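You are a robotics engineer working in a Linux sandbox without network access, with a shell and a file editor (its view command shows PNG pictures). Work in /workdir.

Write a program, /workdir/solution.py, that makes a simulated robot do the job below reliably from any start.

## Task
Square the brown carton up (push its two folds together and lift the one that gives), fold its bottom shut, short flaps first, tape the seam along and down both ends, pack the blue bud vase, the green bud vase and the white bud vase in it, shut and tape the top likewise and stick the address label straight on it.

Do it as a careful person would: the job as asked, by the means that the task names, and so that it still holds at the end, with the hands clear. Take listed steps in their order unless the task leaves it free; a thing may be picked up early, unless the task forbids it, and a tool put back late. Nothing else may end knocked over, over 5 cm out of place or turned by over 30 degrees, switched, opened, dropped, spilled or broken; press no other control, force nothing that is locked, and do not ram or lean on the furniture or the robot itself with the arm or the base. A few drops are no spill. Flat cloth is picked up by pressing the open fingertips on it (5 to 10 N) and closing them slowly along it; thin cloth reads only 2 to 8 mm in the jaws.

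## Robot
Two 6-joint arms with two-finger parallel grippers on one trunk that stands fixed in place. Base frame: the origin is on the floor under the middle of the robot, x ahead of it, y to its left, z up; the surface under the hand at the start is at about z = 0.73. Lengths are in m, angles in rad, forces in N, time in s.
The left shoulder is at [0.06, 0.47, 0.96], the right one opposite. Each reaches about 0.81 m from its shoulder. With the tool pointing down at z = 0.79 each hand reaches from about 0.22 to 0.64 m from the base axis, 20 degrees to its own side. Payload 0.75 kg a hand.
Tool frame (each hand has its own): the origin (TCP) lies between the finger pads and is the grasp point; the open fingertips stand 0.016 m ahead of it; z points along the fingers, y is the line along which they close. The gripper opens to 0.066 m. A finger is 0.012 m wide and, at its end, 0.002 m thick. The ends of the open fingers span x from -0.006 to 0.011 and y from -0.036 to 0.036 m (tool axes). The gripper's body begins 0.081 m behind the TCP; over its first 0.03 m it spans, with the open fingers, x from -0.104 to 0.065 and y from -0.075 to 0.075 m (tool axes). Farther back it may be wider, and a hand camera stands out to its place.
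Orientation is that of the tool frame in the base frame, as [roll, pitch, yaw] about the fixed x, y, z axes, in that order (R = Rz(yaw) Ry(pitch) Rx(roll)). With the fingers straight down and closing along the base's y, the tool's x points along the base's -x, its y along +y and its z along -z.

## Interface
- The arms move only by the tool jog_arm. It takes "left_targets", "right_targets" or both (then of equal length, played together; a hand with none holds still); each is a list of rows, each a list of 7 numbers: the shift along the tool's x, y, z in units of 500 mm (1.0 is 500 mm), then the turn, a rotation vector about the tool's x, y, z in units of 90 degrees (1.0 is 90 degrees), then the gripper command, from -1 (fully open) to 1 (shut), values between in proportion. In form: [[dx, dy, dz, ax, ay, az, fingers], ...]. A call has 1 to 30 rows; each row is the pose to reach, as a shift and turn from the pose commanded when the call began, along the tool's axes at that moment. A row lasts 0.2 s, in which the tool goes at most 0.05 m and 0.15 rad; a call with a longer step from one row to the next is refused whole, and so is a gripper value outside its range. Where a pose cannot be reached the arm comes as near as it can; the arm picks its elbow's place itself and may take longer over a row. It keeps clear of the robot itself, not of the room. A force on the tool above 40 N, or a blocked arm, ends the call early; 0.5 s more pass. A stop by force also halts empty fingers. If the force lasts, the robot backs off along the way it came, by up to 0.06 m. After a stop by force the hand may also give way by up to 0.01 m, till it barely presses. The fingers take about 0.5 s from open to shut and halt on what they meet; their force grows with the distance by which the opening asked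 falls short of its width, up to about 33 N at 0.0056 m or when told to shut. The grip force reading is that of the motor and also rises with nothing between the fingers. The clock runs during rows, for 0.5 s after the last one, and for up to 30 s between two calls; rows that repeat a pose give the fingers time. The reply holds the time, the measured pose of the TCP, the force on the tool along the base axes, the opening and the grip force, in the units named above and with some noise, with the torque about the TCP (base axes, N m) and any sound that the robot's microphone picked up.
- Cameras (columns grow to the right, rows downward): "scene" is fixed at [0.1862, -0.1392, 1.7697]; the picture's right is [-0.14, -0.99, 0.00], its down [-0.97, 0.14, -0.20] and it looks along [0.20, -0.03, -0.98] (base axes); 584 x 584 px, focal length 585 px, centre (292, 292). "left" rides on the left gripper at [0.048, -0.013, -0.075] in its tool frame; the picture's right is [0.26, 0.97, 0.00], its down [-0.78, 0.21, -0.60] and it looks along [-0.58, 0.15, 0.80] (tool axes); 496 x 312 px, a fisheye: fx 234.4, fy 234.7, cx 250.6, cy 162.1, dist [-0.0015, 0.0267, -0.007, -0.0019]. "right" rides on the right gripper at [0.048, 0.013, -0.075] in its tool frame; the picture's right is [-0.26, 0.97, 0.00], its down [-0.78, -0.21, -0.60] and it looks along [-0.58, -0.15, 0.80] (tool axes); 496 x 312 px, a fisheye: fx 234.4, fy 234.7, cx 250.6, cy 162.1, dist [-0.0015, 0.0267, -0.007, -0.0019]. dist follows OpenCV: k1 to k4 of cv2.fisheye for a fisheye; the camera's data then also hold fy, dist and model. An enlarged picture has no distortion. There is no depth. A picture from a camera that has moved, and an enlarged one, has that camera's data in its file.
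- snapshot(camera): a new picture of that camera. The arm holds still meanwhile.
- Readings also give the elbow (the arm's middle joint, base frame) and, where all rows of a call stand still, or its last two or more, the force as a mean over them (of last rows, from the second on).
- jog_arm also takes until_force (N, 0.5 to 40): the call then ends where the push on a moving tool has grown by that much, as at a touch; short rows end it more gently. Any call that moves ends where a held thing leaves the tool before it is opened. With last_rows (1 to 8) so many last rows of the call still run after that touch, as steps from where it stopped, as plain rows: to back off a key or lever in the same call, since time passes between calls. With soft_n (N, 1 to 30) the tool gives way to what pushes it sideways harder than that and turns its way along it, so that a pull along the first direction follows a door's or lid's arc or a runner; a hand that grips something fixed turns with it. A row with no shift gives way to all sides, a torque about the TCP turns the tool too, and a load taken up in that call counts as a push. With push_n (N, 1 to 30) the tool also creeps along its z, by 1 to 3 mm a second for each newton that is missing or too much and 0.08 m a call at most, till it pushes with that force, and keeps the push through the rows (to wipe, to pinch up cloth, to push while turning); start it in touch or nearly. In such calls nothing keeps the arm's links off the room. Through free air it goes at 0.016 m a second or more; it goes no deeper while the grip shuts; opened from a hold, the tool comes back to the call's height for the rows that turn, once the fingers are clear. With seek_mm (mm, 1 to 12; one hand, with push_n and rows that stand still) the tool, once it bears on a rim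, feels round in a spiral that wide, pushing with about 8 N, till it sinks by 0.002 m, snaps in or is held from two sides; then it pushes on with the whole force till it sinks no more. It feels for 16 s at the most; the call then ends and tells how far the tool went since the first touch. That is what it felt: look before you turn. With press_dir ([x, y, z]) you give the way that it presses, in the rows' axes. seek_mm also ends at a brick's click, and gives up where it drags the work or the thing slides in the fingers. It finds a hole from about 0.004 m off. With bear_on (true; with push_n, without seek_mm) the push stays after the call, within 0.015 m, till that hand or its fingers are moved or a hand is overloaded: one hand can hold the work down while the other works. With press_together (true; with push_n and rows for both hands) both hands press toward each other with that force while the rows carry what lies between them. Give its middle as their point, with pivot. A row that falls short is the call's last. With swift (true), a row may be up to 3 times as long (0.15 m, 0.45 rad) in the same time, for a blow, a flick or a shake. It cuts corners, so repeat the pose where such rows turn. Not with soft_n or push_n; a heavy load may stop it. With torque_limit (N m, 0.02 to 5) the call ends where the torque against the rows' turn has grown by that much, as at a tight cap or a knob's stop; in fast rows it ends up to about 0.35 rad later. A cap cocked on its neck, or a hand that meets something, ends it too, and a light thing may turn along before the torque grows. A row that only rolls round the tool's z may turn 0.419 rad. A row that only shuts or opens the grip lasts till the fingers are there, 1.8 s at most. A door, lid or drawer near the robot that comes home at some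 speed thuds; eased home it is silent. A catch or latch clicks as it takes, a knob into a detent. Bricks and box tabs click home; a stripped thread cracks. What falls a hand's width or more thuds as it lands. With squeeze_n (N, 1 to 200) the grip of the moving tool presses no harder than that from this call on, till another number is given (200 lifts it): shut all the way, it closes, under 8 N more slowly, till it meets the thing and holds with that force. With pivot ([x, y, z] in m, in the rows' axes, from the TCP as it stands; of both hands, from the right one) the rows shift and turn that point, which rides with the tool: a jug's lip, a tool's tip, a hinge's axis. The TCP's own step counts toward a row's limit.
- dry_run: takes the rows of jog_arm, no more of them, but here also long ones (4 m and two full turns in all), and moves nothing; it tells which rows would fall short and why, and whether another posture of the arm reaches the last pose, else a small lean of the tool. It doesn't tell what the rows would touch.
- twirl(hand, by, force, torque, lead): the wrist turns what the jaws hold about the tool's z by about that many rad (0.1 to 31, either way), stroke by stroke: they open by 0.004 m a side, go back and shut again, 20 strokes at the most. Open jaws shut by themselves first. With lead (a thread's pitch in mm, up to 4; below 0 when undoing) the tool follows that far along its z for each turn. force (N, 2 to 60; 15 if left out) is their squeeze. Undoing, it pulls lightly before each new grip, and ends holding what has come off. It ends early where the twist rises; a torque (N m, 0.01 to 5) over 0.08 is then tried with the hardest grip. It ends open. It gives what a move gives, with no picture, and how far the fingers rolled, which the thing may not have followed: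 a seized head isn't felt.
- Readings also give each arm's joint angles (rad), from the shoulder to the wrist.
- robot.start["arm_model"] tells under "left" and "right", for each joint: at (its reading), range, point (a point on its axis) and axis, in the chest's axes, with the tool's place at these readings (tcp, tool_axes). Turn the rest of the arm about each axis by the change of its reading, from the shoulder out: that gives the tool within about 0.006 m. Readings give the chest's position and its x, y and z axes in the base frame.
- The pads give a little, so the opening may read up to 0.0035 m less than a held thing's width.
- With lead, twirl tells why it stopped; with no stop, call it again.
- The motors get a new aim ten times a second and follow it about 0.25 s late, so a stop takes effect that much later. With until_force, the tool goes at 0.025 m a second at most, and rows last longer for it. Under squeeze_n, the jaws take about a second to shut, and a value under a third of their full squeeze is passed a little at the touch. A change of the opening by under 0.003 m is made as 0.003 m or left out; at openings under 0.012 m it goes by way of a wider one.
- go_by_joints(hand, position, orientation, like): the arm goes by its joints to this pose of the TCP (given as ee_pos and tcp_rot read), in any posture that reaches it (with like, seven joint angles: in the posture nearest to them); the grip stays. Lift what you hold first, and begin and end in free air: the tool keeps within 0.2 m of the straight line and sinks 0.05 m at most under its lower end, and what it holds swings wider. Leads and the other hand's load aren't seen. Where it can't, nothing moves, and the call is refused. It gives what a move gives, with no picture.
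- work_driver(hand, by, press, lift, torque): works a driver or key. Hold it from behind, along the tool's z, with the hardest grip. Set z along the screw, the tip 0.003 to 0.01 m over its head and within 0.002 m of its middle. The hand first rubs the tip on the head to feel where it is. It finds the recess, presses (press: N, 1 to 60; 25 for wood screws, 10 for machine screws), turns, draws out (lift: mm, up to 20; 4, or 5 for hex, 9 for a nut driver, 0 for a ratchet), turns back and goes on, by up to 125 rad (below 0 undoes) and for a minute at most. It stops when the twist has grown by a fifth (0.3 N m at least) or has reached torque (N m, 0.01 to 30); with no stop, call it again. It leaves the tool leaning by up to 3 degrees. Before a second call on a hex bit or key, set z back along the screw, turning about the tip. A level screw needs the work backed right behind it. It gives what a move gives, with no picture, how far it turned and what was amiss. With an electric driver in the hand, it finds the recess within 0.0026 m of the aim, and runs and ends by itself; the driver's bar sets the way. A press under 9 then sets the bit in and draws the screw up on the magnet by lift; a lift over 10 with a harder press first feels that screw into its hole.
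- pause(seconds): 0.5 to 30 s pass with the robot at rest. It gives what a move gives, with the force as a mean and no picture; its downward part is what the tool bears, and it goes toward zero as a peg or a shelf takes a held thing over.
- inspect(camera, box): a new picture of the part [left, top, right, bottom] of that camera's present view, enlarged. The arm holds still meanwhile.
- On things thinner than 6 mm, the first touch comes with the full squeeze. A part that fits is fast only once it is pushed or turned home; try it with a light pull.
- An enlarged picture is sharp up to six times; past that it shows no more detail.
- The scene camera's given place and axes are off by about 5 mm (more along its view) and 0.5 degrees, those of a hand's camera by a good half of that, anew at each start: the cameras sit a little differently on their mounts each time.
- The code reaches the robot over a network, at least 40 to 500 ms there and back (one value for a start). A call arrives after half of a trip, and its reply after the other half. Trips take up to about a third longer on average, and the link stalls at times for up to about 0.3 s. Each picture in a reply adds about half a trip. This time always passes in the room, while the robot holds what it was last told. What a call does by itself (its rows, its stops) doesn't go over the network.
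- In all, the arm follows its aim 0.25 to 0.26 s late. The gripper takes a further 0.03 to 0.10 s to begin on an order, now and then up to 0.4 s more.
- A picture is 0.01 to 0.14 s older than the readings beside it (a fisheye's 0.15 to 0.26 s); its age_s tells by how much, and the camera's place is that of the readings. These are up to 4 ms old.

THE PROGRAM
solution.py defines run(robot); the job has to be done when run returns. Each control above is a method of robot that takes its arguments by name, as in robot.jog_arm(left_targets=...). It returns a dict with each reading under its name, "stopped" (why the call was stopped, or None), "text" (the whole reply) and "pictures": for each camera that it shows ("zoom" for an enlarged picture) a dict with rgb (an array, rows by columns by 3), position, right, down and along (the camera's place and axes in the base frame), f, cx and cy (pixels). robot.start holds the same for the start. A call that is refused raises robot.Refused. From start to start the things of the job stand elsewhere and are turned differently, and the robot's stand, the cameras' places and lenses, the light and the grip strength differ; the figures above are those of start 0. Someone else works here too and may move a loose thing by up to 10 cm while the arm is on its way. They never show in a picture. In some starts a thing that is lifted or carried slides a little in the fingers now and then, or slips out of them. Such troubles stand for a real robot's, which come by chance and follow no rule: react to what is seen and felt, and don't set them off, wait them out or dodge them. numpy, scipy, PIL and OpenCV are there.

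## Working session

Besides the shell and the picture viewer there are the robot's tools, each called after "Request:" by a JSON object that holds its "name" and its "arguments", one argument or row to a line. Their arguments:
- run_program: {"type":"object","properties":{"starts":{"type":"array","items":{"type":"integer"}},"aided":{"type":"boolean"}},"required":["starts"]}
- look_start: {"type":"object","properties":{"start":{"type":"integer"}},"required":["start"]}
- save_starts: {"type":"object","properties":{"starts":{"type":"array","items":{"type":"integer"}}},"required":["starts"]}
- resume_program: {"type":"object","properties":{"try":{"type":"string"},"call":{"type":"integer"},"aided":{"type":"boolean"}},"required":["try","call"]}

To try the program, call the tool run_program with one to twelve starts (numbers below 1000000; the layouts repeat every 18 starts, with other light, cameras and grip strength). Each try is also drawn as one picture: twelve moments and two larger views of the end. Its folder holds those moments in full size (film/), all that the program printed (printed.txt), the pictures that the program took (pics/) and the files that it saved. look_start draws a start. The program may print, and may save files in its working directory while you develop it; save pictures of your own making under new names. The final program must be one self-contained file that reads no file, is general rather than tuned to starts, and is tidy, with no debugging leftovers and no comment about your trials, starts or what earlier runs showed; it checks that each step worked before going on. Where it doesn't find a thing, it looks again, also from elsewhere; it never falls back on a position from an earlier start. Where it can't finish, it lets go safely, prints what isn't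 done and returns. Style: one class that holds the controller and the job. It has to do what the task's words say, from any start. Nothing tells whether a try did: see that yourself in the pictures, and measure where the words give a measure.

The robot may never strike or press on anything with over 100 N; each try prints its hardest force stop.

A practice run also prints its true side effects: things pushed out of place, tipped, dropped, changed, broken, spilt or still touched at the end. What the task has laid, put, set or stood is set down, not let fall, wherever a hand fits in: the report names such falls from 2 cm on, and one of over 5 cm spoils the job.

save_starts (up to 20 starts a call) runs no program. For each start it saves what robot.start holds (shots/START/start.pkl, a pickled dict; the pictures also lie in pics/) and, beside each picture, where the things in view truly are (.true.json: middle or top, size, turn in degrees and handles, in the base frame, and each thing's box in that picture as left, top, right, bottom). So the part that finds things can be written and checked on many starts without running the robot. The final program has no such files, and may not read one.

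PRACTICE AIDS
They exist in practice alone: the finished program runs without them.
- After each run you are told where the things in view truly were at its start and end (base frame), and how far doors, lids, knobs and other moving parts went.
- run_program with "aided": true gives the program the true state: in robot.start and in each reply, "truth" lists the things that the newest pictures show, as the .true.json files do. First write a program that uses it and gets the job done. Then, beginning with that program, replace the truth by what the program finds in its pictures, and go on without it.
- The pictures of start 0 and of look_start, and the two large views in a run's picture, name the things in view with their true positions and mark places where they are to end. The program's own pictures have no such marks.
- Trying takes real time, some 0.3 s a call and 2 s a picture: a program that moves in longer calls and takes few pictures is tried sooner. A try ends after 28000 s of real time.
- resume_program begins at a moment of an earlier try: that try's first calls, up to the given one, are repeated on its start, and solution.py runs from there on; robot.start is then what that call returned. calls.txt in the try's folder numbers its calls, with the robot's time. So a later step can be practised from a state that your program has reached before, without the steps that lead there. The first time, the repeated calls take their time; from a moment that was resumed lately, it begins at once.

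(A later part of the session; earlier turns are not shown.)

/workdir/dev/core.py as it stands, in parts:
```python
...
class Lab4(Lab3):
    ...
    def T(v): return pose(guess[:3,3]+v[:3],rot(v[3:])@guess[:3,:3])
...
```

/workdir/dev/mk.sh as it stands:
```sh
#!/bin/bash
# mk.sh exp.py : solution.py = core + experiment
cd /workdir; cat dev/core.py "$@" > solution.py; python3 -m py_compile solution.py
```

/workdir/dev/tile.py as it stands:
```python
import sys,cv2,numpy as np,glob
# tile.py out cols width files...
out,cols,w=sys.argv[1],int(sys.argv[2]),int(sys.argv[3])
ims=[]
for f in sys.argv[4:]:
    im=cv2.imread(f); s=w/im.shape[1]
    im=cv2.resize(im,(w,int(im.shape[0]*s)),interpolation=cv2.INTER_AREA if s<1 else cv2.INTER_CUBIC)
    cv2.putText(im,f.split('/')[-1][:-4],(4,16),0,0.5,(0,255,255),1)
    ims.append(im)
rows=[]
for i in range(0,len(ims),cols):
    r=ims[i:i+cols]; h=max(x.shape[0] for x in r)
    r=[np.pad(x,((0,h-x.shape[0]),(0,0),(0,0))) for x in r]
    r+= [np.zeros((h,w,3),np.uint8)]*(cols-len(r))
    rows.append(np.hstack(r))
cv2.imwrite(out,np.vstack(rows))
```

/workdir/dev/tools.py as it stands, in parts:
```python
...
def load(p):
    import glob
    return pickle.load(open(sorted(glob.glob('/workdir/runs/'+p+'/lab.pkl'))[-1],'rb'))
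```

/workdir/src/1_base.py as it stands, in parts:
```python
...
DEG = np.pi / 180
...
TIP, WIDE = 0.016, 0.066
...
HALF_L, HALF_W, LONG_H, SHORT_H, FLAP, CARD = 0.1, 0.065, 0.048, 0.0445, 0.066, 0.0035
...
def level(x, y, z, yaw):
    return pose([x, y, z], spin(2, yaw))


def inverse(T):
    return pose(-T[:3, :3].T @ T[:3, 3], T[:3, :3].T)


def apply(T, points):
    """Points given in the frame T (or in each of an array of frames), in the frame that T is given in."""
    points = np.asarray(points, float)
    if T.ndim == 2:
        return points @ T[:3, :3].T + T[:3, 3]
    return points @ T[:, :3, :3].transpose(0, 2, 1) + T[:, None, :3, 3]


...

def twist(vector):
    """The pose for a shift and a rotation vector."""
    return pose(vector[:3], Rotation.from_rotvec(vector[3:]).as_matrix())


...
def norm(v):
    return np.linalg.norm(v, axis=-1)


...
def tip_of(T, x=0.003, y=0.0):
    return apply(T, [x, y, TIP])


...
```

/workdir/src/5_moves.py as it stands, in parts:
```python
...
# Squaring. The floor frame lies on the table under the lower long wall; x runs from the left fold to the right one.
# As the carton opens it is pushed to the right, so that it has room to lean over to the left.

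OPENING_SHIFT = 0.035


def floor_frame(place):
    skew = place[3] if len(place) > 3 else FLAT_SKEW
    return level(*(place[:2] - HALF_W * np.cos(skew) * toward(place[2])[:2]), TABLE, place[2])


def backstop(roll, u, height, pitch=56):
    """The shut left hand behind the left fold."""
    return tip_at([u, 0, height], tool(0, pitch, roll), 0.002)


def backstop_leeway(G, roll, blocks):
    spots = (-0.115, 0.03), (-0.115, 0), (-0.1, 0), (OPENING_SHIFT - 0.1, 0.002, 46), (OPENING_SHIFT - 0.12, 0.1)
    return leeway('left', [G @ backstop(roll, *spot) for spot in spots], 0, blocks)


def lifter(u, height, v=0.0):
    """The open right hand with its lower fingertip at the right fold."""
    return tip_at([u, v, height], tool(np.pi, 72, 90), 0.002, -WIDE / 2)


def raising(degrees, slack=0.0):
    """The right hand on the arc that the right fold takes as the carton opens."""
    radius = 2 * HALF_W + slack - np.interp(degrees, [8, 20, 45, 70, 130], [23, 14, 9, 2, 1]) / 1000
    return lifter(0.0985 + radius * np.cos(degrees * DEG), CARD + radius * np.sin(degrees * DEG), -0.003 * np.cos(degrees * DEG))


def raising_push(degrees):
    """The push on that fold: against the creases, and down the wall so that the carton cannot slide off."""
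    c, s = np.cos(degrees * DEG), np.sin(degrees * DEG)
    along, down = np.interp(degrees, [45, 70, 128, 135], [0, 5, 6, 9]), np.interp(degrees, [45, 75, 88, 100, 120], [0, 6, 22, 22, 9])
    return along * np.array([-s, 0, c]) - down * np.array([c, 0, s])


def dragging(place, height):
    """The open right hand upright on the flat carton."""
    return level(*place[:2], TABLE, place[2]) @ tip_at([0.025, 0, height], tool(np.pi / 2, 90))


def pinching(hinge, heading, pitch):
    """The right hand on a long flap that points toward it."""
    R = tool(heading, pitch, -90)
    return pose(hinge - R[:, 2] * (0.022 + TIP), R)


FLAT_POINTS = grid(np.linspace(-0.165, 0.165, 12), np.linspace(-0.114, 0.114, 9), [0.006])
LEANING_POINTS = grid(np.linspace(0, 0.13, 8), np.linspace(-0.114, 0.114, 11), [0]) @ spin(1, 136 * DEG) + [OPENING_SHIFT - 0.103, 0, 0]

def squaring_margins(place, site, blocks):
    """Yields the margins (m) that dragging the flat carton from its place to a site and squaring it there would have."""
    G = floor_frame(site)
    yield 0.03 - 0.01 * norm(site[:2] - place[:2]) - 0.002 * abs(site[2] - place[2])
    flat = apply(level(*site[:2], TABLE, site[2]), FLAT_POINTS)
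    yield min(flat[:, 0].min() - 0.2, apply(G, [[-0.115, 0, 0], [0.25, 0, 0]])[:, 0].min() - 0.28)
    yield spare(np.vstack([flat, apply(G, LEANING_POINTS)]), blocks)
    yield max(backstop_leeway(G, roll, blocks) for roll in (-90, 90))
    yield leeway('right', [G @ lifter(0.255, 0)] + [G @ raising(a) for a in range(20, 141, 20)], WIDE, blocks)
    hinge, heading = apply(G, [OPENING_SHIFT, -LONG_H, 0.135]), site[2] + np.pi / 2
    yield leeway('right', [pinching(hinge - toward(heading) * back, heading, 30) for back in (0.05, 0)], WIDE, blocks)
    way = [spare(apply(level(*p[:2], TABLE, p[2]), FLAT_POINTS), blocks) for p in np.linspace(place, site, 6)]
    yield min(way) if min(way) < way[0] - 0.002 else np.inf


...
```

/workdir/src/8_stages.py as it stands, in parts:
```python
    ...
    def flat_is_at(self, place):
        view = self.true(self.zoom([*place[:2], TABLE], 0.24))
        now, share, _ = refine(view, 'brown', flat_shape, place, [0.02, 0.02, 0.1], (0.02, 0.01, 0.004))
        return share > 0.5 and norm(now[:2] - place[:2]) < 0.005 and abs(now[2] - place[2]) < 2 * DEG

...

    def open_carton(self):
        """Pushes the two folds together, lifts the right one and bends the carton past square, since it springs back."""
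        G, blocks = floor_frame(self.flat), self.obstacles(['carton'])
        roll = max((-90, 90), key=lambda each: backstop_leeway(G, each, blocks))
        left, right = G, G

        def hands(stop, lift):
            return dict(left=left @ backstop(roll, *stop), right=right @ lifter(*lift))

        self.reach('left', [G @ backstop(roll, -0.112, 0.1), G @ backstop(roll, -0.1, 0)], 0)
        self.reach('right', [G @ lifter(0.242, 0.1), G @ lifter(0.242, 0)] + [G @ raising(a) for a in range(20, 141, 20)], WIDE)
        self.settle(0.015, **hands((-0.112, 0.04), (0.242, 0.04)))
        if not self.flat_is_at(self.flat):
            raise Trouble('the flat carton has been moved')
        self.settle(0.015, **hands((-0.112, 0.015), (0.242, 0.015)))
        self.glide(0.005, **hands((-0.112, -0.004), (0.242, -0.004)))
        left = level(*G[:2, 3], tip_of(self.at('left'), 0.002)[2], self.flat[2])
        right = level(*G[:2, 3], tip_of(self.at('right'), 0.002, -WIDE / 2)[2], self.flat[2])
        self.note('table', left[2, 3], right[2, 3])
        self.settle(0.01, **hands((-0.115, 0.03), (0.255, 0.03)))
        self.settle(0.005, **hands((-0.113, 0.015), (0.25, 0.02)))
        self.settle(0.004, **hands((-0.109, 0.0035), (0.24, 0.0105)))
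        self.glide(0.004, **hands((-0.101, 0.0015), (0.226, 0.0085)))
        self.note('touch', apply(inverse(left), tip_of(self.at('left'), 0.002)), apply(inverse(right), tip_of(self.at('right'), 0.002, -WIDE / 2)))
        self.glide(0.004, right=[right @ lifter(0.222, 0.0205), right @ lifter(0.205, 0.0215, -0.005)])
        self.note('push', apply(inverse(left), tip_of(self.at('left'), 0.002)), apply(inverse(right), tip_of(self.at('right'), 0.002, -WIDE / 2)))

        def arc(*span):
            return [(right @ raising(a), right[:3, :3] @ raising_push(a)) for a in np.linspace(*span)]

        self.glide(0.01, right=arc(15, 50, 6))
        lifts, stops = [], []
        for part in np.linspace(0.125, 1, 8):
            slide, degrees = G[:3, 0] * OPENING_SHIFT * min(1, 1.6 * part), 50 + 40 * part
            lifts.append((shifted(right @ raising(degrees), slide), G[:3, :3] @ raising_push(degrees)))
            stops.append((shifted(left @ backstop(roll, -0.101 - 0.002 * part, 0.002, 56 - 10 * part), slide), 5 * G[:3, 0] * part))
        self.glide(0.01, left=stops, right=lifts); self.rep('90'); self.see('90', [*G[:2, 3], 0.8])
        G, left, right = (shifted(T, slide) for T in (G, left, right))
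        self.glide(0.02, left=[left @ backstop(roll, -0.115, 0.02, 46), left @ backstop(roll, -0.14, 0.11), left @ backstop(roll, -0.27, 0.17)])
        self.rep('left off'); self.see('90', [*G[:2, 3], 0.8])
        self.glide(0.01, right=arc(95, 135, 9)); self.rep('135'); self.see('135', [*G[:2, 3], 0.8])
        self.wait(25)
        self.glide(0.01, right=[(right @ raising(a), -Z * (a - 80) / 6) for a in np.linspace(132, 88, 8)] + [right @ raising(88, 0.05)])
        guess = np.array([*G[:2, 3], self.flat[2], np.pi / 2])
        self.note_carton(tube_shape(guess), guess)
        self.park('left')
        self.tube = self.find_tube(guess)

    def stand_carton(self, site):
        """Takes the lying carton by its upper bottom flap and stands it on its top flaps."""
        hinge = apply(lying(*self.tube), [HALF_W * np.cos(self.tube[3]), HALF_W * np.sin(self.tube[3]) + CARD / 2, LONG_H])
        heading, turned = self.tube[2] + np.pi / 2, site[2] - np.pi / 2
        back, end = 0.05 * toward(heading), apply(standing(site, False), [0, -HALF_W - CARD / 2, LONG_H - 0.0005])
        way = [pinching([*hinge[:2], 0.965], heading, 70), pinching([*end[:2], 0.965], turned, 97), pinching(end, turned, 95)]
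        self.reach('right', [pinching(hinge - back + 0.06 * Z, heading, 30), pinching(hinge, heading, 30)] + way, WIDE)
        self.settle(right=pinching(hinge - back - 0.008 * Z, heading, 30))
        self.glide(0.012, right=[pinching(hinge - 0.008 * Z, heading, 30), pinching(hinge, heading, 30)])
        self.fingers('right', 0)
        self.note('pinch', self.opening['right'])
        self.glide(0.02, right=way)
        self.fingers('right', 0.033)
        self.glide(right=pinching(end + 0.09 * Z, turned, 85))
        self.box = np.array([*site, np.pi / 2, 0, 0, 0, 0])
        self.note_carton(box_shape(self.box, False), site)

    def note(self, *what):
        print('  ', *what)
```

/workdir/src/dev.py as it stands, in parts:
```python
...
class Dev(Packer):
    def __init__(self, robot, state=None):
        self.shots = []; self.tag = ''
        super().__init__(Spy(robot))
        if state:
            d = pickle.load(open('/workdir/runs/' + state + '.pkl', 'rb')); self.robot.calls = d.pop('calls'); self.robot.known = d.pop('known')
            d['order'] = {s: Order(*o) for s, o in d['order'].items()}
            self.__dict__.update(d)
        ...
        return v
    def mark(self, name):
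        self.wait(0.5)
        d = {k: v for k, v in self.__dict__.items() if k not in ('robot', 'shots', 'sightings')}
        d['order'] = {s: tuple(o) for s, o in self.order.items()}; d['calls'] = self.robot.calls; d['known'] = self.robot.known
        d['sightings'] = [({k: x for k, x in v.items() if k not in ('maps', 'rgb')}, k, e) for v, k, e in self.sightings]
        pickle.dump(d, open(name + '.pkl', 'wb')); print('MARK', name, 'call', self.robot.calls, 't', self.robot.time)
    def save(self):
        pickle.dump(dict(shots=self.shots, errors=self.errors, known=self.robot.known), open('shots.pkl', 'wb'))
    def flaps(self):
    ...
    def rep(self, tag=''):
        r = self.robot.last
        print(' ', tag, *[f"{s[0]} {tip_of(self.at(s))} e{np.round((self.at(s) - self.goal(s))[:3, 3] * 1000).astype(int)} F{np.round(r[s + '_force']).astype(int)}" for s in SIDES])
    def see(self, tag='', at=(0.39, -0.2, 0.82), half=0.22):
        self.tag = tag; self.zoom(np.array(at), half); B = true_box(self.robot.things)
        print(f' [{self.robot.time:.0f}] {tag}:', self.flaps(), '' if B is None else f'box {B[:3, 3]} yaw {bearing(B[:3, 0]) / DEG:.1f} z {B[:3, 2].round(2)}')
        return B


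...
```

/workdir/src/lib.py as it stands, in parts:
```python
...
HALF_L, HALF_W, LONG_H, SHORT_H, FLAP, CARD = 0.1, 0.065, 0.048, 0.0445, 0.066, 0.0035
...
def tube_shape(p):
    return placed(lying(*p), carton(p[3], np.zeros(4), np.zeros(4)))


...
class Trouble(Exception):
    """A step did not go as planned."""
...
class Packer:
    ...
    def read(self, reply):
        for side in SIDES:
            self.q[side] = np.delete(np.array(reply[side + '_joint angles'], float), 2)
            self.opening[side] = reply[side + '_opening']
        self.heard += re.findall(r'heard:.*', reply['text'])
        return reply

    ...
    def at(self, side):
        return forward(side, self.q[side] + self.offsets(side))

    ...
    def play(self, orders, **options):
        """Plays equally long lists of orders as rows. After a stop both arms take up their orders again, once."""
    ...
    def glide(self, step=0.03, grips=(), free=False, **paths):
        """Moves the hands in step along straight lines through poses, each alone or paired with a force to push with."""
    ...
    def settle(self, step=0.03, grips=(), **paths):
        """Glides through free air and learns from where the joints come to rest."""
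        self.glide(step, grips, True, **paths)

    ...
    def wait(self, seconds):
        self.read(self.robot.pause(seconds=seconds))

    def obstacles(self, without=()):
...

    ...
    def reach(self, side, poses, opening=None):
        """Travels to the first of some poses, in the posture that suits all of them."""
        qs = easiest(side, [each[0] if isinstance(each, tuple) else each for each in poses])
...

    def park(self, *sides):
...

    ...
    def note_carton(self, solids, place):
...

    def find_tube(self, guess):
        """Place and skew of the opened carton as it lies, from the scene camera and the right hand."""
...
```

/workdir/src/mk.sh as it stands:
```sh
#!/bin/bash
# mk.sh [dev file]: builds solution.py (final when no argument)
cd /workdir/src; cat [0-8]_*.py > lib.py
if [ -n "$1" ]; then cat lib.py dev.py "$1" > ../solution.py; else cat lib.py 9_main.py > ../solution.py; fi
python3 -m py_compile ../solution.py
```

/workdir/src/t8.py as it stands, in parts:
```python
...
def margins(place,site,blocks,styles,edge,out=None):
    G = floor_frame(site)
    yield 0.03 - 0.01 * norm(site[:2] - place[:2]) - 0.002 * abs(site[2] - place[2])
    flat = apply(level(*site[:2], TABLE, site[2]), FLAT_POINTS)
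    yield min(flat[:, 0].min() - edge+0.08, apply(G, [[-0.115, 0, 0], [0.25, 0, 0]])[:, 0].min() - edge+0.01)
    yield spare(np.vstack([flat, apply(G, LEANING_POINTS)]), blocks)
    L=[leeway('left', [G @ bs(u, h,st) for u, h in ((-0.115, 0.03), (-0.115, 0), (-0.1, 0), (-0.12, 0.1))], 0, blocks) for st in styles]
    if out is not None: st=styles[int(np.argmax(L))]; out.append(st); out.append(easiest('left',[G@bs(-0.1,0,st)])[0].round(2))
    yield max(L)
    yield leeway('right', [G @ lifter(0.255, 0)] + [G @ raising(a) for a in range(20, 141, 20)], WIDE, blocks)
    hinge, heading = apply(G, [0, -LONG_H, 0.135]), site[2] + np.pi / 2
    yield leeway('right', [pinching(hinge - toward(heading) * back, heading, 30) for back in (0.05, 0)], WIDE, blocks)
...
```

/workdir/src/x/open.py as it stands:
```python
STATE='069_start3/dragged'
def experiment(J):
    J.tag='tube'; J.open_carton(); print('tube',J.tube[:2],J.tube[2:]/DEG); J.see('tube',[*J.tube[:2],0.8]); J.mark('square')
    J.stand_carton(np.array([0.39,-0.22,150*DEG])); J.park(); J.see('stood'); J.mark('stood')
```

Request:
{"name": "resume_program", "arguments": {
  "try": "069_start3",
  "call": 105,
  "aided": true
}}

```text
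start 3: the program ran to its end; ended at 220 s after 31 calls; force stops 0; side effects: none; picture: runs/071_start3/film.png
truly, at the start (base frame, m): bud vase middle [0.38, 0.05, 0.777], turned 71.0 degrees; brown carton inside top [0.447, -0.244, 0.798], turned -109.0 degrees; bud vase middle [0.356, -0.044, 0.777], turned 71.0 degrees; bud vase middle [0.447, -0.019, 0.777], turned 71.0 degrees; address label middle [0.59, 0.017, 0.805], turned -110.0 degrees; brown carton back bottom flap middle [0.368, -0.354, 0.74], turned to 0.0 degrees (shut 90.0, open 0.0); brown carton back wall middle [0.445, -0.38, 0.74], turned to 178.0 degrees (shut 90.0, open 0.0); brown carton front bottom flap middle [0.41, -0.231, 0.732], turned to 0.0 degrees (shut 90.0, open 0.0); brown carton left bottom flap middle [0.425, -0.199, 0.738], turned to 0.0 degrees (shut 90.0, open 0.0); brown carton left wall middle [0.498, -0.224, 0.738], turned to 2.0 degrees (shut 90.0, open 0.0); brown carton back top flap middle [0.522, -0.407, 0.74], turned to 0.0 degrees (shut 90.0, open 0.0); brown carton front top flap middle [0.564, -0.284, 0.732], turned to 0.0 degrees (shut 90.0, open 0.0); brown carton left top flap middle [0.571, -0.249, 0.738], turned to 0.0 degrees (shut 90.0, open 0.0); vase board middle [0.405, -0.01, 0.736], turned -109.0 degrees; red tape gun middle [0.47, -0.57, 0.759], turned -10.0 degrees
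truly, at the end (base frame, m): brown carton middle [0.356, -0.274, 0.732], turned -76.0 degrees; bud vase middle [0.393, 0.086, 0.777], turned 71.0 degrees; brown carton inside top [0.316, -0.284, 0.798], turned -76.0 degrees; bud vase middle [0.369, -0.007, 0.777], turned 71.0 degrees; bud vase middle [0.46, 0.017, 0.777], turned 71.0 degrees; address label middle [0.59, 0.017, 0.805], turned -110.0 degrees; brown carton left bottom flap middle [0.273, -0.259, 0.738], turned to 0.0 degrees (shut 90.0, open 0.0); brown carton front bottom flap middle [0.278, -0.294, 0.732], turned to 0.0 degrees (shut 90.0, open 0.0); brown carton back bottom flap middle [0.309, -0.42, 0.74], turned to 0.0 degrees (shut 90.0, open 0.0); brown carton left wall middle [0.348, -0.24, 0.738], turned to 2.0 degrees (shut 90.0, open 0.0); brown carton back wall middle [0.388, -0.4, 0.74], turned to 178.0 degrees (shut 90.0, open 0.0); brown carton left top flap middle [0.423, -0.222, 0.738], turned to 0.0 degrees (shut 90.0, open 0.0); brown carton front top flap middle [0.435, -0.255, 0.732], turned to 0.0 degrees (shut 90.0, open 0.0); brown carton back top flap middle [0.467, -0.381, 0.74], turned to 0.0 degrees (shut 90.0, open 0.0); vase board middle [0.418, 0.027, 0.736], turned -109.0 degrees
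truly, parts that move: brown carton back bottom flap turns from 90 (shut) to 0 (open) degrees: 0 at the start, 0 to 0 on the way, 0 at the end; brown carton back wall turns from 90 (shut) to 0 (open) degrees: 178 at the start, 178 to 178 on the way, 178 at the end; brown carton front bottom flap turns from 90 (shut) to 0 (open) degrees: 0 at the start, 0 to 0 on the way, 0 at the end; brown carton left bottom flap turns from 90 (shut) to 0 (open) degrees: 0 at the start, 0 to 0 on the way, 0 at the end; brown carton left wall turns from 90 (shut) to 0 (open) degrees: 2 at the start, 2 to 2 on the way, 2 at the end; brown carton back top flap turns from 90 (shut) to 0 (open) degrees: 0 at the start, 0 to 0 on the way, 0 at the end; brown carton front top flap turns from 90 (shut) to 0 (open) degrees: 0 at the start, 0 to 0 on the way, 0 at the end; brown carton left top flap turns from 90 (shut) to 0 (open) degrees: 0 at the start, 0 to 0 on the way, 0 at the end
   table 0.73005944776157 0.7307454183367
   touch [-0.104 -0.001  0.   ] [ 0.227 -0.001  0.007]
   push [-0.104 -0.     0.001] [ 0.206 -0.004  0.023]
  90 l [ 0.34  -0.18   0.741] e[ 1 -6  8] F[ 11 -22 -11] r [ 0.368 -0.338  0.862] e[ -9   2 -11] F[10  0 -1]
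 [170] 90: bbf=0.0 btf=0.0 bw=178.0 fbf=0.0 ftf=0.0 lbf=0.0 ltf=0.0 lw=2.0 box [ 0.369 -0.326  0.711] yaw -76.2 z [ 0.97  0.24 -0.  ]
  left off l [ 0.299 -0.014  0.903] e[ 0 -3  3] F[  7 -14  -1] r [ 0.367 -0.338  0.862] e[ -9   2 -11] F[ 8  1 -1]
 [173] 90: bbf=0.0 btf=0.0 bw=178.0 fbf=0.0 ftf=0.0 lbf=0.0 ltf=0.0 lw=2.0 box [ 0.369 -0.326  0.711] yaw -76.2 z [ 0.97  0.24 -0.  ]
  135 l [ 0.299 -0.013  0.904] e[ 0 -1  3] F[  5 -11  -2] r [ 0.348 -0.257  0.823] e[ -9  -6 -13] F[-5 -5  3]
 [178] 135: bbf=0.0 btf=0.0 bw=178.0 fbf=0.0 ftf=0.0 lbf=0.0 ltf=0.0 lw=2.0 box [ 0.369 -0.326  0.711] yaw -76.2 z [ 0.97  0.24 -0.  ]
tube [ 0.378 -0.339] [-75.809   1.849]
 [218] tube: bbf=0.0 btf=0.0 bw=178.0 fbf=0.0 ftf=0.0 lbf=0.0 ltf=0.0 lw=2.0 box [ 0.369 -0.326  0.711] yaw -76.2 z [ 0.97  0.24 -0.  ]
MARK square call 136 t 220.1
Traceback (most recent call last):
  File "solution.py", line 1287, in run
    try: experiment(job)
         ~~~~~~~~~~^^^^^
  File "solution.py", line 1294, in experiment
    J.stand_carton(np.array([0.39,-0.22,150*DEG])); J.park(); J.see('stood'); J.mark('stood')
    ~~~~~~~~~~~~~~^^^^^^^^^^^^^^^^^^^^^^^^^^^^^^^^
  File "solution.py", line 1197, in stand_carton
    self.reach('right', [pinching(hinge - back + 0.06 * Z, heading, 30), pinching(hinge, heading, 30)] + way, WIDE)
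    ~~~~~~~~~~^^^^^^^^^^^^^^^^^^^^^^^^^^^^^^^^^^^^^^^^^^^^^^^^^^^^^^^^^^^^^^^^^^^^^^^^^^^^^^^^^^^^^^^^^^^^^^^^^^^^^
  File "solution.py", line 929, in reach
    raise Trouble(f'the {side} arm cannot reach the work')
<run_path>.Trouble: the right arm cannot reach the work

end 220.1 calls 136 real 35
```

```bash
cd /workdir/src && python3 - <<'E'
s=open('5_moves.py').read()
old=s[s.index('def raising('):s.index('def dragging(')]
new='''def raising(degrees, slack=0.0):
    """The right hand on the arc that the right fold takes as the carton opens."""
    radius = 2 * HALF_W + slack - np.interp(degrees, [2, 20], [0, 0.001])
    return lifter(opening_shift(degrees) + 0.0985 + radius * np.cos(degrees * DEG),
                  np.interp(degrees, [2, 20], [0.005, CARD]) + radius * np.sin(degrees * DEG))


def raising_push(degrees):
    """The push on that fold: against the creases, and along the wall so that the carton neither tips nor slides off."""
    c, s = np.cos(degrees * DEG), np.sin(degrees * DEG)
    across = np.interp(degrees, [2, 25, 70, 128, 135], [0, 3, 5, 6, 9])
    along = np.interp(degrees, [2, 6, 25, 45, 75, 88, 100, 120], [9, 17, 17, 11, 7, 22, 22, 9])
    return across * np.array([-s, 0, c]) - along * np.array([c, 0, s])


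def holding(roll, degrees):
    """The left hand's pose and push while the carton opens; it leans back to keep clear of the rising wall."""
    part = np.interp(degrees, [50, 90], [0, 1])
    return (backstop(roll, opening_shift(degrees) - 0.1015 - 0.002 * part, 0.002, 56 - 10 * part),
            np.array([-raising_push(degrees)[0], 0, -1]))


'''
s=s.replace(old,new)
s=s.replace('''OPENING_SHIFT = 0.035

''','''OPENING_SHIFT = 0.035


def opening_shift(degrees):
    return np.interp(degrees, [50, 75], [0, OPENING_SHIFT])


''')
s=s.replace("range(20, 141, 20)], WIDE, blocks)","range(15, 136, 20)], WIDE, blocks)")
open('5_moves.py','w').write(s)
s=open('1_base.py').read()
s=s.replace('''def twist(vector):''','''def carry(T, waypoint):
    """A pose, or a pose with a push, given in the frame T."""
    return (T @ waypoint[0], T[:3, :3] @ waypoint[1]) if isinstance(waypoint, tuple) else T @ waypoint


def twist(vector):''')
open('1_base.py','w').write(s)
s=open('8_stages.py').read()
old=s[s.index("    def open_carton(self):"):s.index("    def stand_carton(")]
new='''    def open_carton(self):
        """Pushes the two folds together, lifts the right one and bends the carton past square, since it springs back."""
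        G, blocks = floor_frame(self.flat), self.obstacles(['carton'])
        roll = max((-90, 90), key=lambda each: backstop_leeway(G, each, blocks))
        left, right = G, G

        def hands(stop, lift):
            return dict(left=left @ backstop(roll, *stop), right=right @ lifter(*lift))

        def arc(*span):
            return dict(left=[carry(left, holding(roll, a)) for a in np.linspace(*span)],
                        right=[carry(right, (raising(a), raising_push(a))) for a in np.linspace(*span)])

        def tips():
            return tip_of(self.at('left'), 0.002), tip_of(self.at('right'), 0.002, -WIDE / 2)

        self.reach('left', [G @ backstop(roll, -0.112, 0.1), G @ backstop(roll, -0.1, 0)], 0)
        self.reach('right', [G @ lifter(0.242, 0.1), G @ lifter(0.242, 0)] + [G @ raising(a) for a in range(15, 136, 20)], WIDE)
        self.settle(0.015, **hands((-0.112, 0.04), (0.242, 0.04)))
        if not self.flat_is_at(self.flat):
            raise Trouble('the flat carton has been moved')
        self.settle(0.015, **hands((-0.112, 0.015), (0.242, 0.015)))
        self.glide(0.005, **hands((-0.112, -0.004), (0.242, -0.004)))
        left, right = (level(*G[:2, 3], tip[2], self.flat[2]) for tip in tips())
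        self.settle(0.01, **hands((-0.115, 0.03), (0.255, 0.03)))
        self.settle(0.005, **hands((-0.113, 0.015), (0.25, 0.02)))
        self.settle(0.004, **hands((-0.109, 0.0035), (0.24, 0.0105)))
        self.glide(0.004, **hands((-0.1015, 0.002), (0.2285, 0.0095)))
        self.note('touch', apply(inverse(left), tips()[0]), apply(inverse(right), tips()[1]))
        self.glide(0.004, **arc(2, 2, 1))
        self.note('load', apply(inverse(left), tips()[0]), apply(inverse(right), tips()[1]))
        self.glide(0.006, **arc(4, 36, 9))
        self.note('36', apply(inverse(left), tips()[0]), apply(inverse(right), tips()[1]), norm(np.subtract(*tips())))
        if abs(norm(np.subtract(*tips())) - 0.315) > 0.009:
            self.glide(0.006, **arc(32, 2, 6))
            self.glide(0.01, **hands((-0.112, 0.004), (0.242, 0.01)))
            self.glide(**hands((-0.112, 0.1), (0.242, 0.1)))
            raise Trouble('the fold did not give')
        self.glide(0.01, **arc(42, 90, 11)); self.rep('90'); self.see('90', [*G[:2, 3], 0.8])
        self.glide(0.02, left=[left @ backstop(roll, OPENING_SHIFT + u, *rest) for u, *rest in
                               ((-0.115, 0.02, 46), (-0.14, 0.11), (-0.27, 0.17))])
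        self.rep('left off'); self.see('90', [*G[:2, 3], 0.8])
        self.glide(0.01, right=arc(95, 135, 9)['right']); self.rep('135'); self.see('135', [*G[:2, 3], 0.8])
        self.wait(25)
        self.glide(0.01, right=[(right @ raising(a), -Z * (a - 80) / 6) for a in np.linspace(132, 88, 8)] + [right @ raising(88, 0.05)])
        guess = np.array([*apply(G, OPENING_SHIFT * X)[:2], self.flat[2], np.pi / 2])
        self.note_carton(tube_shape(guess), guess)
        self.park('left')
        self.tube = self.find_tube(guess)

'''
s=s.replace(old,new); open('8_stages.py','w').write(s)
E
./mk.sh x/open.py
```

```text
(no output)
```

Request:
{"name": "resume_program", "arguments": {
  "try": "069_start3",
  "call": 105,
  "aided": true
}}

```text
start 3: the program ran to its end; ended at 168 s after 18 calls; force stops 2, the hardest at 40 N; side effects: parcel is still touched; parcel back is still touched; picture: runs/072_start3/film.png
truly, at the start (base frame, m): bud vase middle [0.38, 0.05, 0.777], turned 71.0 degrees; brown carton inside top [0.447, -0.244, 0.798], turned -109.0 degrees; bud vase middle [0.356, -0.044, 0.777], turned 71.0 degrees; bud vase middle [0.447, -0.019, 0.777], turned 71.0 degrees; address label middle [0.59, 0.017, 0.805], turned -110.0 degrees; brown carton back bottom flap middle [0.368, -0.354, 0.74], turned to 0.0 degrees (shut 90.0, open 0.0); brown carton back wall middle [0.445, -0.38, 0.74], turned to 178.0 degrees (shut 90.0, open 0.0); brown carton front bottom flap middle [0.41, -0.231, 0.732], turned to 0.0 degrees (shut 90.0, open 0.0); brown carton left bottom flap middle [0.425, -0.199, 0.738], turned to 0.0 degrees (shut 90.0, open 0.0); brown carton left wall middle [0.498, -0.224, 0.738], turned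 to 2.0 degrees (shut 90.0, open 0.0); brown carton back top flap middle [0.522, -0.407, 0.74], turned to 0.0 degrees (shut 90.0, open 0.0); brown carton front top flap middle [0.564, -0.284, 0.732], turned to 0.0 degrees (shut 90.0, open 0.0); brown carton left top flap middle [0.571, -0.249, 0.738], turned to 0.0 degrees (shut 90.0, open 0.0); vase board middle [0.405, -0.01, 0.736], turned -109.0 degrees; red tape gun middle [0.47, -0.57, 0.759], turned -10.0 degrees
truly, at the end (base frame, m): brown carton middle [0.348, -0.242, 0.733], turned -76.0 degrees; bud vase middle [0.393, 0.086, 0.777], turned 71.0 degrees; brown carton inside top [0.307, -0.252, 0.799], turned -76.0 degrees; bud vase middle [0.369, -0.007, 0.777], turned 71.0 degrees; bud vase middle [0.46, 0.017, 0.777], turned 71.0 degrees; address label middle [0.59, 0.017, 0.805], turned -110.0 degrees; brown carton left wall middle [0.339, -0.206, 0.751], turned to 12.7 degrees (shut 90.0, open 0.0); brown carton back wall middle [0.378, -0.365, 0.764], turned to 167.3 degrees (shut 90.0, open 0.0); brown carton left top flap middle [0.414, -0.187, 0.751], turned to 0.0 degrees (shut 90.0, open 0.0); brown carton left bottom flap middle [0.264, -0.224, 0.751], turned to 0.0 degrees (shut 90.0, open 0.0); brown carton back top flap middle [0.457, -0.346, 0.764], turned to 0.0 degrees (shut 90.0, open 0.0); brown carton back bottom flap middle [0.3, -0.384, 0.764], turned to 0.0 degrees (shut 90.0, open 0.0); brown carton front top flap middle [0.427, -0.222, 0.733], turned to 0.0 degrees (shut 90.0, open 0.0); brown carton front bottom flap middle [0.269, -0.261, 0.733], turned to 0.1 degrees (shut 90.0, open 0.0); red tape gun middle [0.47, -0.57, 0.759], turned -10.0 degrees; vase board middle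 [0.418, 0.027, 0.736], turned -109.0 degrees
truly, parts that move: brown carton back bottom flap turns from 90 (shut) to 0 (open) degrees: 0 at the start, 0 to 0 on the way, 0 at the end; brown carton back wall turns from 90 (shut) to 0 (open) degrees: 178 at the start, 167.3 to 178 on the way, 167.3 at the end; brown carton front bottom flap turns from 90 (shut) to 0 (open) degrees: 0 at the start, 0 to 0.1 on the way, 0.1 at the end; brown carton left bottom flap turns from 90 (shut) to 0 (open) degrees: 0 at the start, 0 to 0 on the way, 0 at the end; brown carton left wall turns from 90 (shut) to 0 (open) degrees: 2 at the start, 2 to 12.7 on the way, 12.7 at the end; brown carton back top flap turns from 90 (shut) to 0 (open) degrees: 0 at the start, 0 to 0 on the way, 0 at the end; brown carton front top flap turns from 90 (shut) to 0 (open) degrees: 0 at the start, 0 to 0 on the way, 0 at the end; brown carton left top flap turns from 90 (shut) to 0 (open) degrees: 0 at the start, 0 to 0 on the way, 0 at the end
   touch [-0.104  0.001  0.001] [ 0.228 -0.     0.009]
   load [-0.102  0.001  0.001] [ 0.227 -0.001  0.01 ]
   >> 118 ['stopped in row 4 (left hand): the force on the tool passed its limit at 40 N (the readings are from after the stop); the commanded pose is now the mea']
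   >> 121 ['stopped in row 5 (left hand): the force on the tool passed its limit at 40 N (the readings are from after the stop); the commanded pose is now the mea']
Traceback (most recent call last):
  File "solution.py", line 1308, in run
    try: experiment(job)
         ~~~~~~~~~~^^^^^
  File "solution.py", line 1314, in experiment
    J.tag='tube'; J.open_carton(); print('tube',J.tube[:2],J.tube[2:]/DEG); J.see('tube',[*J.tube[:2],0.8]); J.mark('square')
                  ~~~~~~~~~~~~~^^
  File "solution.py", line 1193, in open_carton
    self.glide(0.006, **arc(4, 36, 9))
    ~~~~~~~~~~^^^^^^^^^^^^^^^^^^^^^^^^
  File "solution.py", line 865, in glide
    self.play(self.in_short_rows(orders))
    ~~~~~~~~~^^^^^^^^^^^^^^^^^^^^^^^^^^^^
  File "solution.py", line 842, in play
    raise Trouble('an arm was stopped: ' + str(reply['stopped']))
<run_path>.Trouble: an arm was stopped: stopped in row 5 (left hand): the force on the tool passed its limit at 40 N (the readings are from after the stop); the commanded pose is now the measured one

end 168.4 calls 123 real 11
```

```bash
cd /workdir/src && python3 - <<'E'
s=open('5_moves.py').read()
s=s.replace("[9, 17, 17, 11, 7, 22, 22, 9]","[9, 16, 15, 11, 7, 22, 22, 9]")
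s=s.replace("np.array([-raising_push(degrees)[0], 0, -1]))","np.array([4, 0, -1]))")
open('5_moves.py','w').write(s)
E
./mk.sh x/open.py
```

```text
(no output)
```

Request:
{"name": "resume_program", "arguments": {
  "try": "069_start3",
  "call": 105,
  "aided": true
}}

```text
start 3: the program ran to its end; ended at 173 s after 19 calls; force stops 2, the hardest at 40 N; side effects: parcel right is still touched; parcel back is still touched; parcel left is still touched; picture: runs/073_start3/film.png
truly, at the start (base frame, m): bud vase middle [0.38, 0.05, 0.777], turned 71.0 degrees; brown carton inside top [0.447, -0.244, 0.798], turned -109.0 degrees; bud vase middle [0.356, -0.044, 0.777], turned 71.0 degrees; bud vase middle [0.447, -0.019, 0.777], turned 71.0 degrees; address label middle [0.59, 0.017, 0.805], turned -110.0 degrees; brown carton back bottom flap middle [0.368, -0.354, 0.74], turned to 0.0 degrees (shut 90.0, open 0.0); brown carton back wall middle [0.445, -0.38, 0.74], turned to 178.0 degrees (shut 90.0, open 0.0); brown carton front bottom flap middle [0.41, -0.231, 0.732], turned to 0.0 degrees (shut 90.0, open 0.0); brown carton left bottom flap middle [0.425, -0.199, 0.738], turned to 0.0 degrees (shut 90.0, open 0.0); brown carton left wall middle [0.498, -0.224, 0.738], turned to 2.0 degrees (shut 90.0, open 0.0); brown carton back top flap middle [0.522, -0.407, 0.74], turned to 0.0 degrees (shut 90.0, open 0.0); brown carton front top flap middle [0.564, -0.284, 0.732], turned to 0.0 degrees (shut 90.0, open 0.0); brown carton left top flap middle [0.571, -0.249, 0.738], turned to 0.0 degrees (shut 90.0, open 0.0); vase board middle [0.405, -0.01, 0.736], turned -109.0 degrees; red tape gun middle [0.47, -0.57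, 0.759], turned -10.0 degrees
truly, at the end (base frame, m): brown carton middle [0.35, -0.249, 0.733], turned -76.0 degrees; bud vase middle [0.393, 0.086, 0.777], turned 71.0 degrees; brown carton inside top [0.309, -0.26, 0.799], turned -76.0 degrees; bud vase middle [0.369, -0.007, 0.777], turned 71.0 degrees; bud vase middle [0.46, 0.017, 0.777], turned 71.0 degrees; address label middle [0.59, 0.017, 0.805], turned -110.0 degrees; brown carton left wall middle [0.332, -0.18, 0.793], turned to 62.2 degrees (shut 90.0, open 0.0); brown carton back wall middle [0.364, -0.308, 0.851], turned to 117.8 degrees (shut 90.0, open 0.0); brown carton right wall middle [0.382, -0.377, 0.791], turned to 62.2 degrees (shut 90.0, open 0.0); brown carton left top flap middle [0.407, -0.161, 0.794], turned to 0.0 degrees (shut 90.0, open 0.0); brown carton left bottom flap middle [0.257, -0.199, 0.793], turned to 0.0 degrees (shut 90.0, open 0.0); brown carton back top flap middle [0.443, -0.288, 0.852], turned to 0.0 degrees (shut 90.0, open 0.0); brown carton back bottom flap middle [0.285, -0.328, 0.85], turned to 0.0 degrees (shut 90.0, open 0.0); brown carton right top flap middle [0.457, -0.358, 0.791], turned to 0.0 degrees (shut 90.0, open 0.0); brown carton right bottom flap middle [0.307, -0.396, 0.79], turned to 0.0 degrees (shut 90.0, open 0.0); brown carton front top flap middle [0.429, -0.229, 0.733], turned to 0.1 degrees (shut 90.0, open 0.0)
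truly, parts that move: brown carton back bottom flap turns from 90 (shut) to 0 (open) degrees: 0 at the start, 0 to 0 on the way, 0 at the end; brown carton back wall turns from 90 (shut) to 0 (open) degrees: 178 at the start, 117.8 to 178 on the way, 117.8 at the end; brown carton front bottom flap turns from 90 (shut) to 0 (open) degrees: 0 at the start, 0 to 0.4 on the way, 0.4 at the end; brown carton left bottom flap turns from 90 (shut) to 0 (open) degrees: 0 at the start, 0 to 0 on the way, 0 at the end; brown carton left wall turns from 90 (shut) to 0 (open) degrees: 2 at the start, 2 to 62.2 on the way, 62.2 at the end; brown carton back top flap turns from 90 (shut) to 0 (open) degrees: 0 at the start, 0 to 0 on the way, 0 at the end; brown carton front top flap turns from 90 (shut) to 0 (open) degrees: 0 at the start, 0 to 0.1 on the way, 0.1 at the end; brown carton left top flap turns from 90 (shut) to 0 (open) degrees: 0 at the start, 0 to 0 on the way, 0 at the end
   touch [-0.101  0.003  0.002] [ 0.229 -0.001  0.009]
   load [-0.102  0.003  0.001] [ 0.228 -0.001  0.01 ]
   36 [-0.101  0.003  0.001] [ 0.202 -0.004  0.082] 0.3144708341468709
   >> 119 ['stopped in row 8 (left hand): the force on the tool passed its limit at 40 N (the readings are from after the stop); the commanded pose is now the mea']
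   >> 122 ['stopped in row 4 (left hand): the force on the tool passed its limit at 40 N (the readings are from after the stop); the commanded pose is now the mea']
 "solution.py", line 1308, in run
    try: experiment(job)
         ~~~~~~~~~~^^^^^
  File "solution.py", line 1314, in experiment
    J.tag='tube'; J.open_carton(); print('tube',J.tube[:2],J.tube[2:]/DEG); J.see('tube',[*J.tube[:2],0.8]); J.mark('square')
                  ~~~~~~~~~~~~~^^
  File "solution.py", line 1200, in open_carton
    self.glide(0.01, **arc(42, 90, 11)); self.rep('90'); self.see('90', [*G[:2, 3], 0.8])
    ~~~~~~~~~~^^^^^^^^^^^^^^^^^^^^^^^^^
  File "solution.py", line 865, in glide
    self.play(self.in_short_rows(orders))
    ~~~~~~~~~^^^^^^^^^^^^^^^^^^^^^^^^^^^^
  File "solution.py", line 842, in play
    raise Trouble('an arm was stopped: ' + str(reply['stopped']))
<run_path>.Trouble: an arm was stopped: stopped in row 4 (left hand): the force on the tool passed its limit at 40 N (the readings are from after the stop); the commanded pose is now the measured one

end 172.9 calls 124 real 14
```

```bash
cd /workdir/src && python3 - <<'E'
s=open('5_moves.py').read()
old=s[s.index("# As the carton opens it is pushed"):s.index("def floor_frame")]
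s=s.replace(old,"\n")
s=s.replace("opening_shift(degrees) + 0.0985","0.0985").replace("opening_shift(degrees) - 0.1015 - 0.002 * part, 0.002, 56 - 10 * part),\n            np.array([4, 0, -1]))","-0.1015 - 0.003 * part, 0.002 + 0.009 * part, 56 - 10 * part), np.array([4, 0, -1]))")
s=s.replace("(OPENING_SHIFT - 0.1, 0.002, 46), (OPENING_SHIFT - 0.12, 0.1)","(-0.106, 0.011, 46), (-0.125, 0.1)")
s=s.replace("[OPENING_SHIFT - 0.103, 0, 0]","[-0.103, 0, 0]").replace("[OPENING_SHIFT, -LONG_H, 0.135]","[0, -LONG_H, 0.135]")
open('5_moves.py','w').write(s)
s=open('8_stages.py').read()
s=s.replace("""[left @ backstop(roll, OPENING_SHIFT + u, *rest) for u, *rest in
                               ((-0.115, 0.02, 46), (-0.14, 0.11), (-0.27, 0.17))])""","""[left @ backstop(roll, *spot) for spot in ((-0.113, 0.035, 46), (-0.13, 0.11, 50), (-0.26, 0.17))])""")
s=s.replace("*apply(G, OPENING_SHIFT * X)[:2]","*G[:2, 3]")
open('8_stages.py','w').write(s)
s=open('dev.py').read()
s=s.replace("        self.shots = []; self.tag = ''","        self.shots = []; self.tag = ''; self.log = []")
s=s.replace("    def mark(self, name):","""    def play(self, orders, **k):
        super().play(orders, **k); self.jot(orders, 'jog')
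    def send_by_joints(self, side, order):
        r = super().send_by_joints(side, order); self.jot([side], 'joints'); return r
    def jot(self, sides, how):
        r = self.robot.last
        self.log += [(s, how, self.q[s].copy(), tuple(self.order[s]), np.r_[r[s + '_force'], r[s + '_wrist_torque']], self.tag, self.load[s][0]) for s in sides]
    def mark(self, name):""")
s=s.replace("('robot', 'shots', 'sightings')","('robot', 'shots', 'sightings', 'log')").replace("known=self.robot.known), open('shots","known=self.robot.known, log=self.log), open('shots")
open('dev.py','w').write(s)
E
grep -n "def holding" -A5 5_moves.py; ./mk.sh x/open.py
```

```text
88:def holding(roll, degrees):
89-    """The left hand's pose and push while the carton opens; it leans back to keep clear of the rising wall."""
90-    part = np.interp(degrees, [50, 90], [0, 1])
91-    return (backstop(roll, -0.1015 - 0.003 * part, 0.002 + 0.009 * part, 56 - 10 * part), np.array([4, 0, -1]))
92-
93-
```

Request:
{"name": "resume_program", "arguments": {
  "try": "069_start3",
  "call": 105,
  "aided": true
}}

```text
start 3: the program ran to its end; ended at 219 s after 29 calls; force stops 0; side effects: none; picture: runs/074_start3/film.png
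truly, at the start (base frame, m): bud vase middle [0.38, 0.05, 0.777], turned 71.0 degrees; brown carton inside top [0.447, -0.244, 0.798], turned -109.0 degrees; bud vase middle [0.356, -0.044, 0.777], turned 71.0 degrees; bud vase middle [0.447, -0.019, 0.777], turned 71.0 degrees; address label middle [0.59, 0.017, 0.805], turned -110.0 degrees; brown carton back bottom flap middle [0.368, -0.354, 0.74], turned to 0.0 degrees (shut 90.0, open 0.0); brown carton back wall middle [0.445, -0.38, 0.74], turned to 178.0 degrees (shut 90.0, open 0.0); brown carton front bottom flap middle [0.41, -0.231, 0.732], turned to 0.0 degrees (shut 90.0, open 0.0); brown carton left bottom flap middle [0.425, -0.199, 0.738], turned to 0.0 degrees (shut 90.0, open 0.0); brown carton left wall middle [0.498, -0.224, 0.738], turned to 2.0 degrees (shut 90.0, open 0.0); brown carton back top flap middle [0.522, -0.407, 0.74], turned to 0.0 degrees (shut 90.0, open 0.0); brown carton front top flap middle [0.564, -0.284, 0.732], turned to 0.0 degrees (shut 90.0, open 0.0); brown carton left top flap middle [0.571, -0.249, 0.738], turned to 0.0 degrees (shut 90.0, open 0.0); vase board middle [0.405, -0.01, 0.736], turned -109.0 degrees; red tape gun middle [0.47, -0.57, 0.759], turned -10.0 degrees
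truly, at the end (base frame, m): brown carton middle [0.356, -0.359, 0.732], turned -104.0 degrees; bud vase middle [0.393, 0.086, 0.777], turned 71.0 degrees; brown carton inside top [0.315, -0.349, 0.798], turned -104.0 degrees; bud vase middle [0.369, -0.007, 0.777], turned 71.0 degrees; bud vase middle [0.46, 0.017, 0.777], turned 71.0 degrees; address label middle [0.59, 0.017, 0.805], turned -110.0 degrees; brown carton back bottom flap middle [0.271, -0.364, 0.863], turned to 0.0 degrees (shut 90.0, open 0.0); brown carton left bottom flap middle [0.303, -0.254, 0.798], turned to -0.0 degrees (shut 90.0, open 0.0); brown carton back wall middle [0.35, -0.384, 0.863], turned to 101.2 degrees (shut 90.0, open 0.0); brown carton front bottom flap middle [0.277, -0.339, 0.732], turned to 0.7 degrees (shut 90.0, open 0.0); brown carton left wall middle [0.378, -0.273, 0.798], turned to 78.8 degrees (shut 90.0, open 0.0); brown carton right bottom flap middle [0.253, -0.451, 0.797], turned to 0.0 degrees (shut 90.0, open 0.0); brown carton right wall middle [0.328, -0.47, 0.797], turned to 78.8 degrees (shut 90.0, open 0.0); brown carton back top flap middle [0.428, -0.404, 0.863], turned to 0.1 degrees (shut 90.0, open 0.0); brown carton left top flap middle [0.453, -0.292, 0.798], turned to -0.0 degrees (shut 90.0, open 0.0); brown carton front top flap middle [0.435, -0.379, 0.732], turned to 0.9 degrees (shut 90.0, open 0.0)
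truly, parts that move: brown carton back bottom flap turns from 90 (shut) to 0 (open) degrees: 0 at the start, 0 to 0 on the way, 0 at the end; brown carton back wall turns from 90 (shut) to 0 (open) degrees: 178 at the start, 45 to 178 on the way, 101.2 at the end; brown carton front bottom flap turns from 90 (shut) to 0 (open) degrees: 0 at the start, 0 to 0.7 on the way, 0.7 at the end; brown carton left bottom flap turns from 90 (shut) to 0 (open) degrees: 0 at the start, 0 to 0 on the way, -0 at the end; brown carton left wall turns from 90 (shut) to 0 (open) degrees: 2 at the start, 2 to 135.1 on the way, 78.8 at the end; brown carton back top flap turns from 90 (shut) to 0 (open) degrees: 0 at the start, 0 to 0.1 on the way, 0.1 at the end; brown carton front top flap turns from 90 (shut) to 0 (open) degrees: 0 at the start, 0 to 1 on the way, 0.9 at the end; brown carton left top flap turns from 90 (shut) to 0 (open) degrees: 0 at the start, 0 to 0 on the way, -0 at the end
   touch [-0.102  0.     0.002] [ 0.228 -0.001  0.009]
   load [-0.102  0.     0.001] [ 0.227 -0.001  0.009]
   36 [-0.102  0.    -0.   ] [ 0.201 -0.003  0.082] 0.31432499633851196
  90 l [ 0.332 -0.137  0.737] e[ 2  1 -4] F[  8 -14 -12] r [ 0.367 -0.304  0.874] e[-2  2  1] F[ 0 -3 12]
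 [171] 90: bbf=0.0 btf=0.0 bw=88.0 fbf=0.1 lbf=0.0 ltf=0.0 lw=92.0 rbf=0.0 rtf=0.0 rw=92.0 box [ 0.348 -0.235  0.803] yaw -76.6 z [0.97 0.23 0.  ]
  left off l [0.293 0.011 0.901] e[ 0 -2  1] F[  7 -12  -3] r [ 0.367 -0.303  0.875] e[-1  3  1] F[-1 -4 11]
 [175] 90: bbf=0.0 btf=0.0 bw=90.1 fbf=0.2 ftf=0.1 ltf=0.0 lw=89.9 rbf=0.0 rtf=0.0 rw=89.9 box [ 0.347 -0.234  0.799] yaw -76.6 z [0.97 0.23 0.  ]
  135 l [0.293 0.014 0.901] e[0 1 1] F[ 5 -9 -4] r [ 0.348 -0.224  0.837] e[ 0 -7  2] F[-10 -13  23]
 [179] 135: bbf=0.0 btf=0.0 bw=45.0 fbf=0.2 ftf=0.1 ltf=0.0 lw=135.1 rbf=0.0 rtf=0.0 rw=135.1 box [ 0.338 -0.2    0.777] yaw -77.4 z [0.97 0.23 0.04]
Traceback (most recent call last):
  File "solution.py", line 1304, in run
    try: experiment(job)
         ~~~~~~~~~~^^^^^
  File "solution.py", line 1310, in experiment
    J.tag='tube'; J.open_carton(); print('tube',J.tube[:2],J.tube[2:]/DEG); J.see('tube',[*J.tube[:2],0.8]); J.mark('square')
                  ~~~~~~~~~~~~~^^
  File "solution.py", line 1199, in open_carton
    self.tube = self.find_tube(guess)
                ~~~~~~~~~~~~~~^^^^^^^
  File "solution.py", line 1089, in find_tube
    raise Trouble('the carton was not found after squaring')
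<run_path>.Trouble: the carton was not found after squaring

end 219.2 calls 134 real 42
```

```bash
cd /workdir && ls runs/074_start3/pics/*.png runs/074_start3/film | tr '\n' ' '; tail -14 runs/074_start3/calls.txt | tr '\n' ';'; python3 dev/tile.py view/a.png 3 500 $(ls runs/074_start3/pics/*zoom.png | sed -n '4,5p') runs/074_start3/film/10*
```

```text
runs/074_start3/pics/133_zoom.png runs/074_start3/pics/145_zoom.png runs/074_start3/pics/147_zoom.png runs/074_start3/pics/149_zoom.png runs/074_start3/pics/154_zoom.png runs/074_start3/pics/157_right.png runs/074_start3/pics/161_right.png  runs/074_start3/film: 00_142s.png 01_151s.png 02_151s.png 03_160s.png 04_160s.png 05_171s.png 06_171s.png 07_205s.png 08_205s.png 09_218s.png 10_218s.png 11_219s.png 121 174.9 s jog_arm;122 175.0 s inspect;123 179.3 s jog_arm;124 179.4 s inspect;125 205.2 s pause;126 209.8 s jog_arm;127 212.2 s go_by_joints;128 212.3 s inspect;129 213.7 s go_by_joints;130 214.8 s pause;131 214.9 s snapshot;132 218.1 s go_by_joints;133 219.2 s pause;134 219.3 s snapshot;
```

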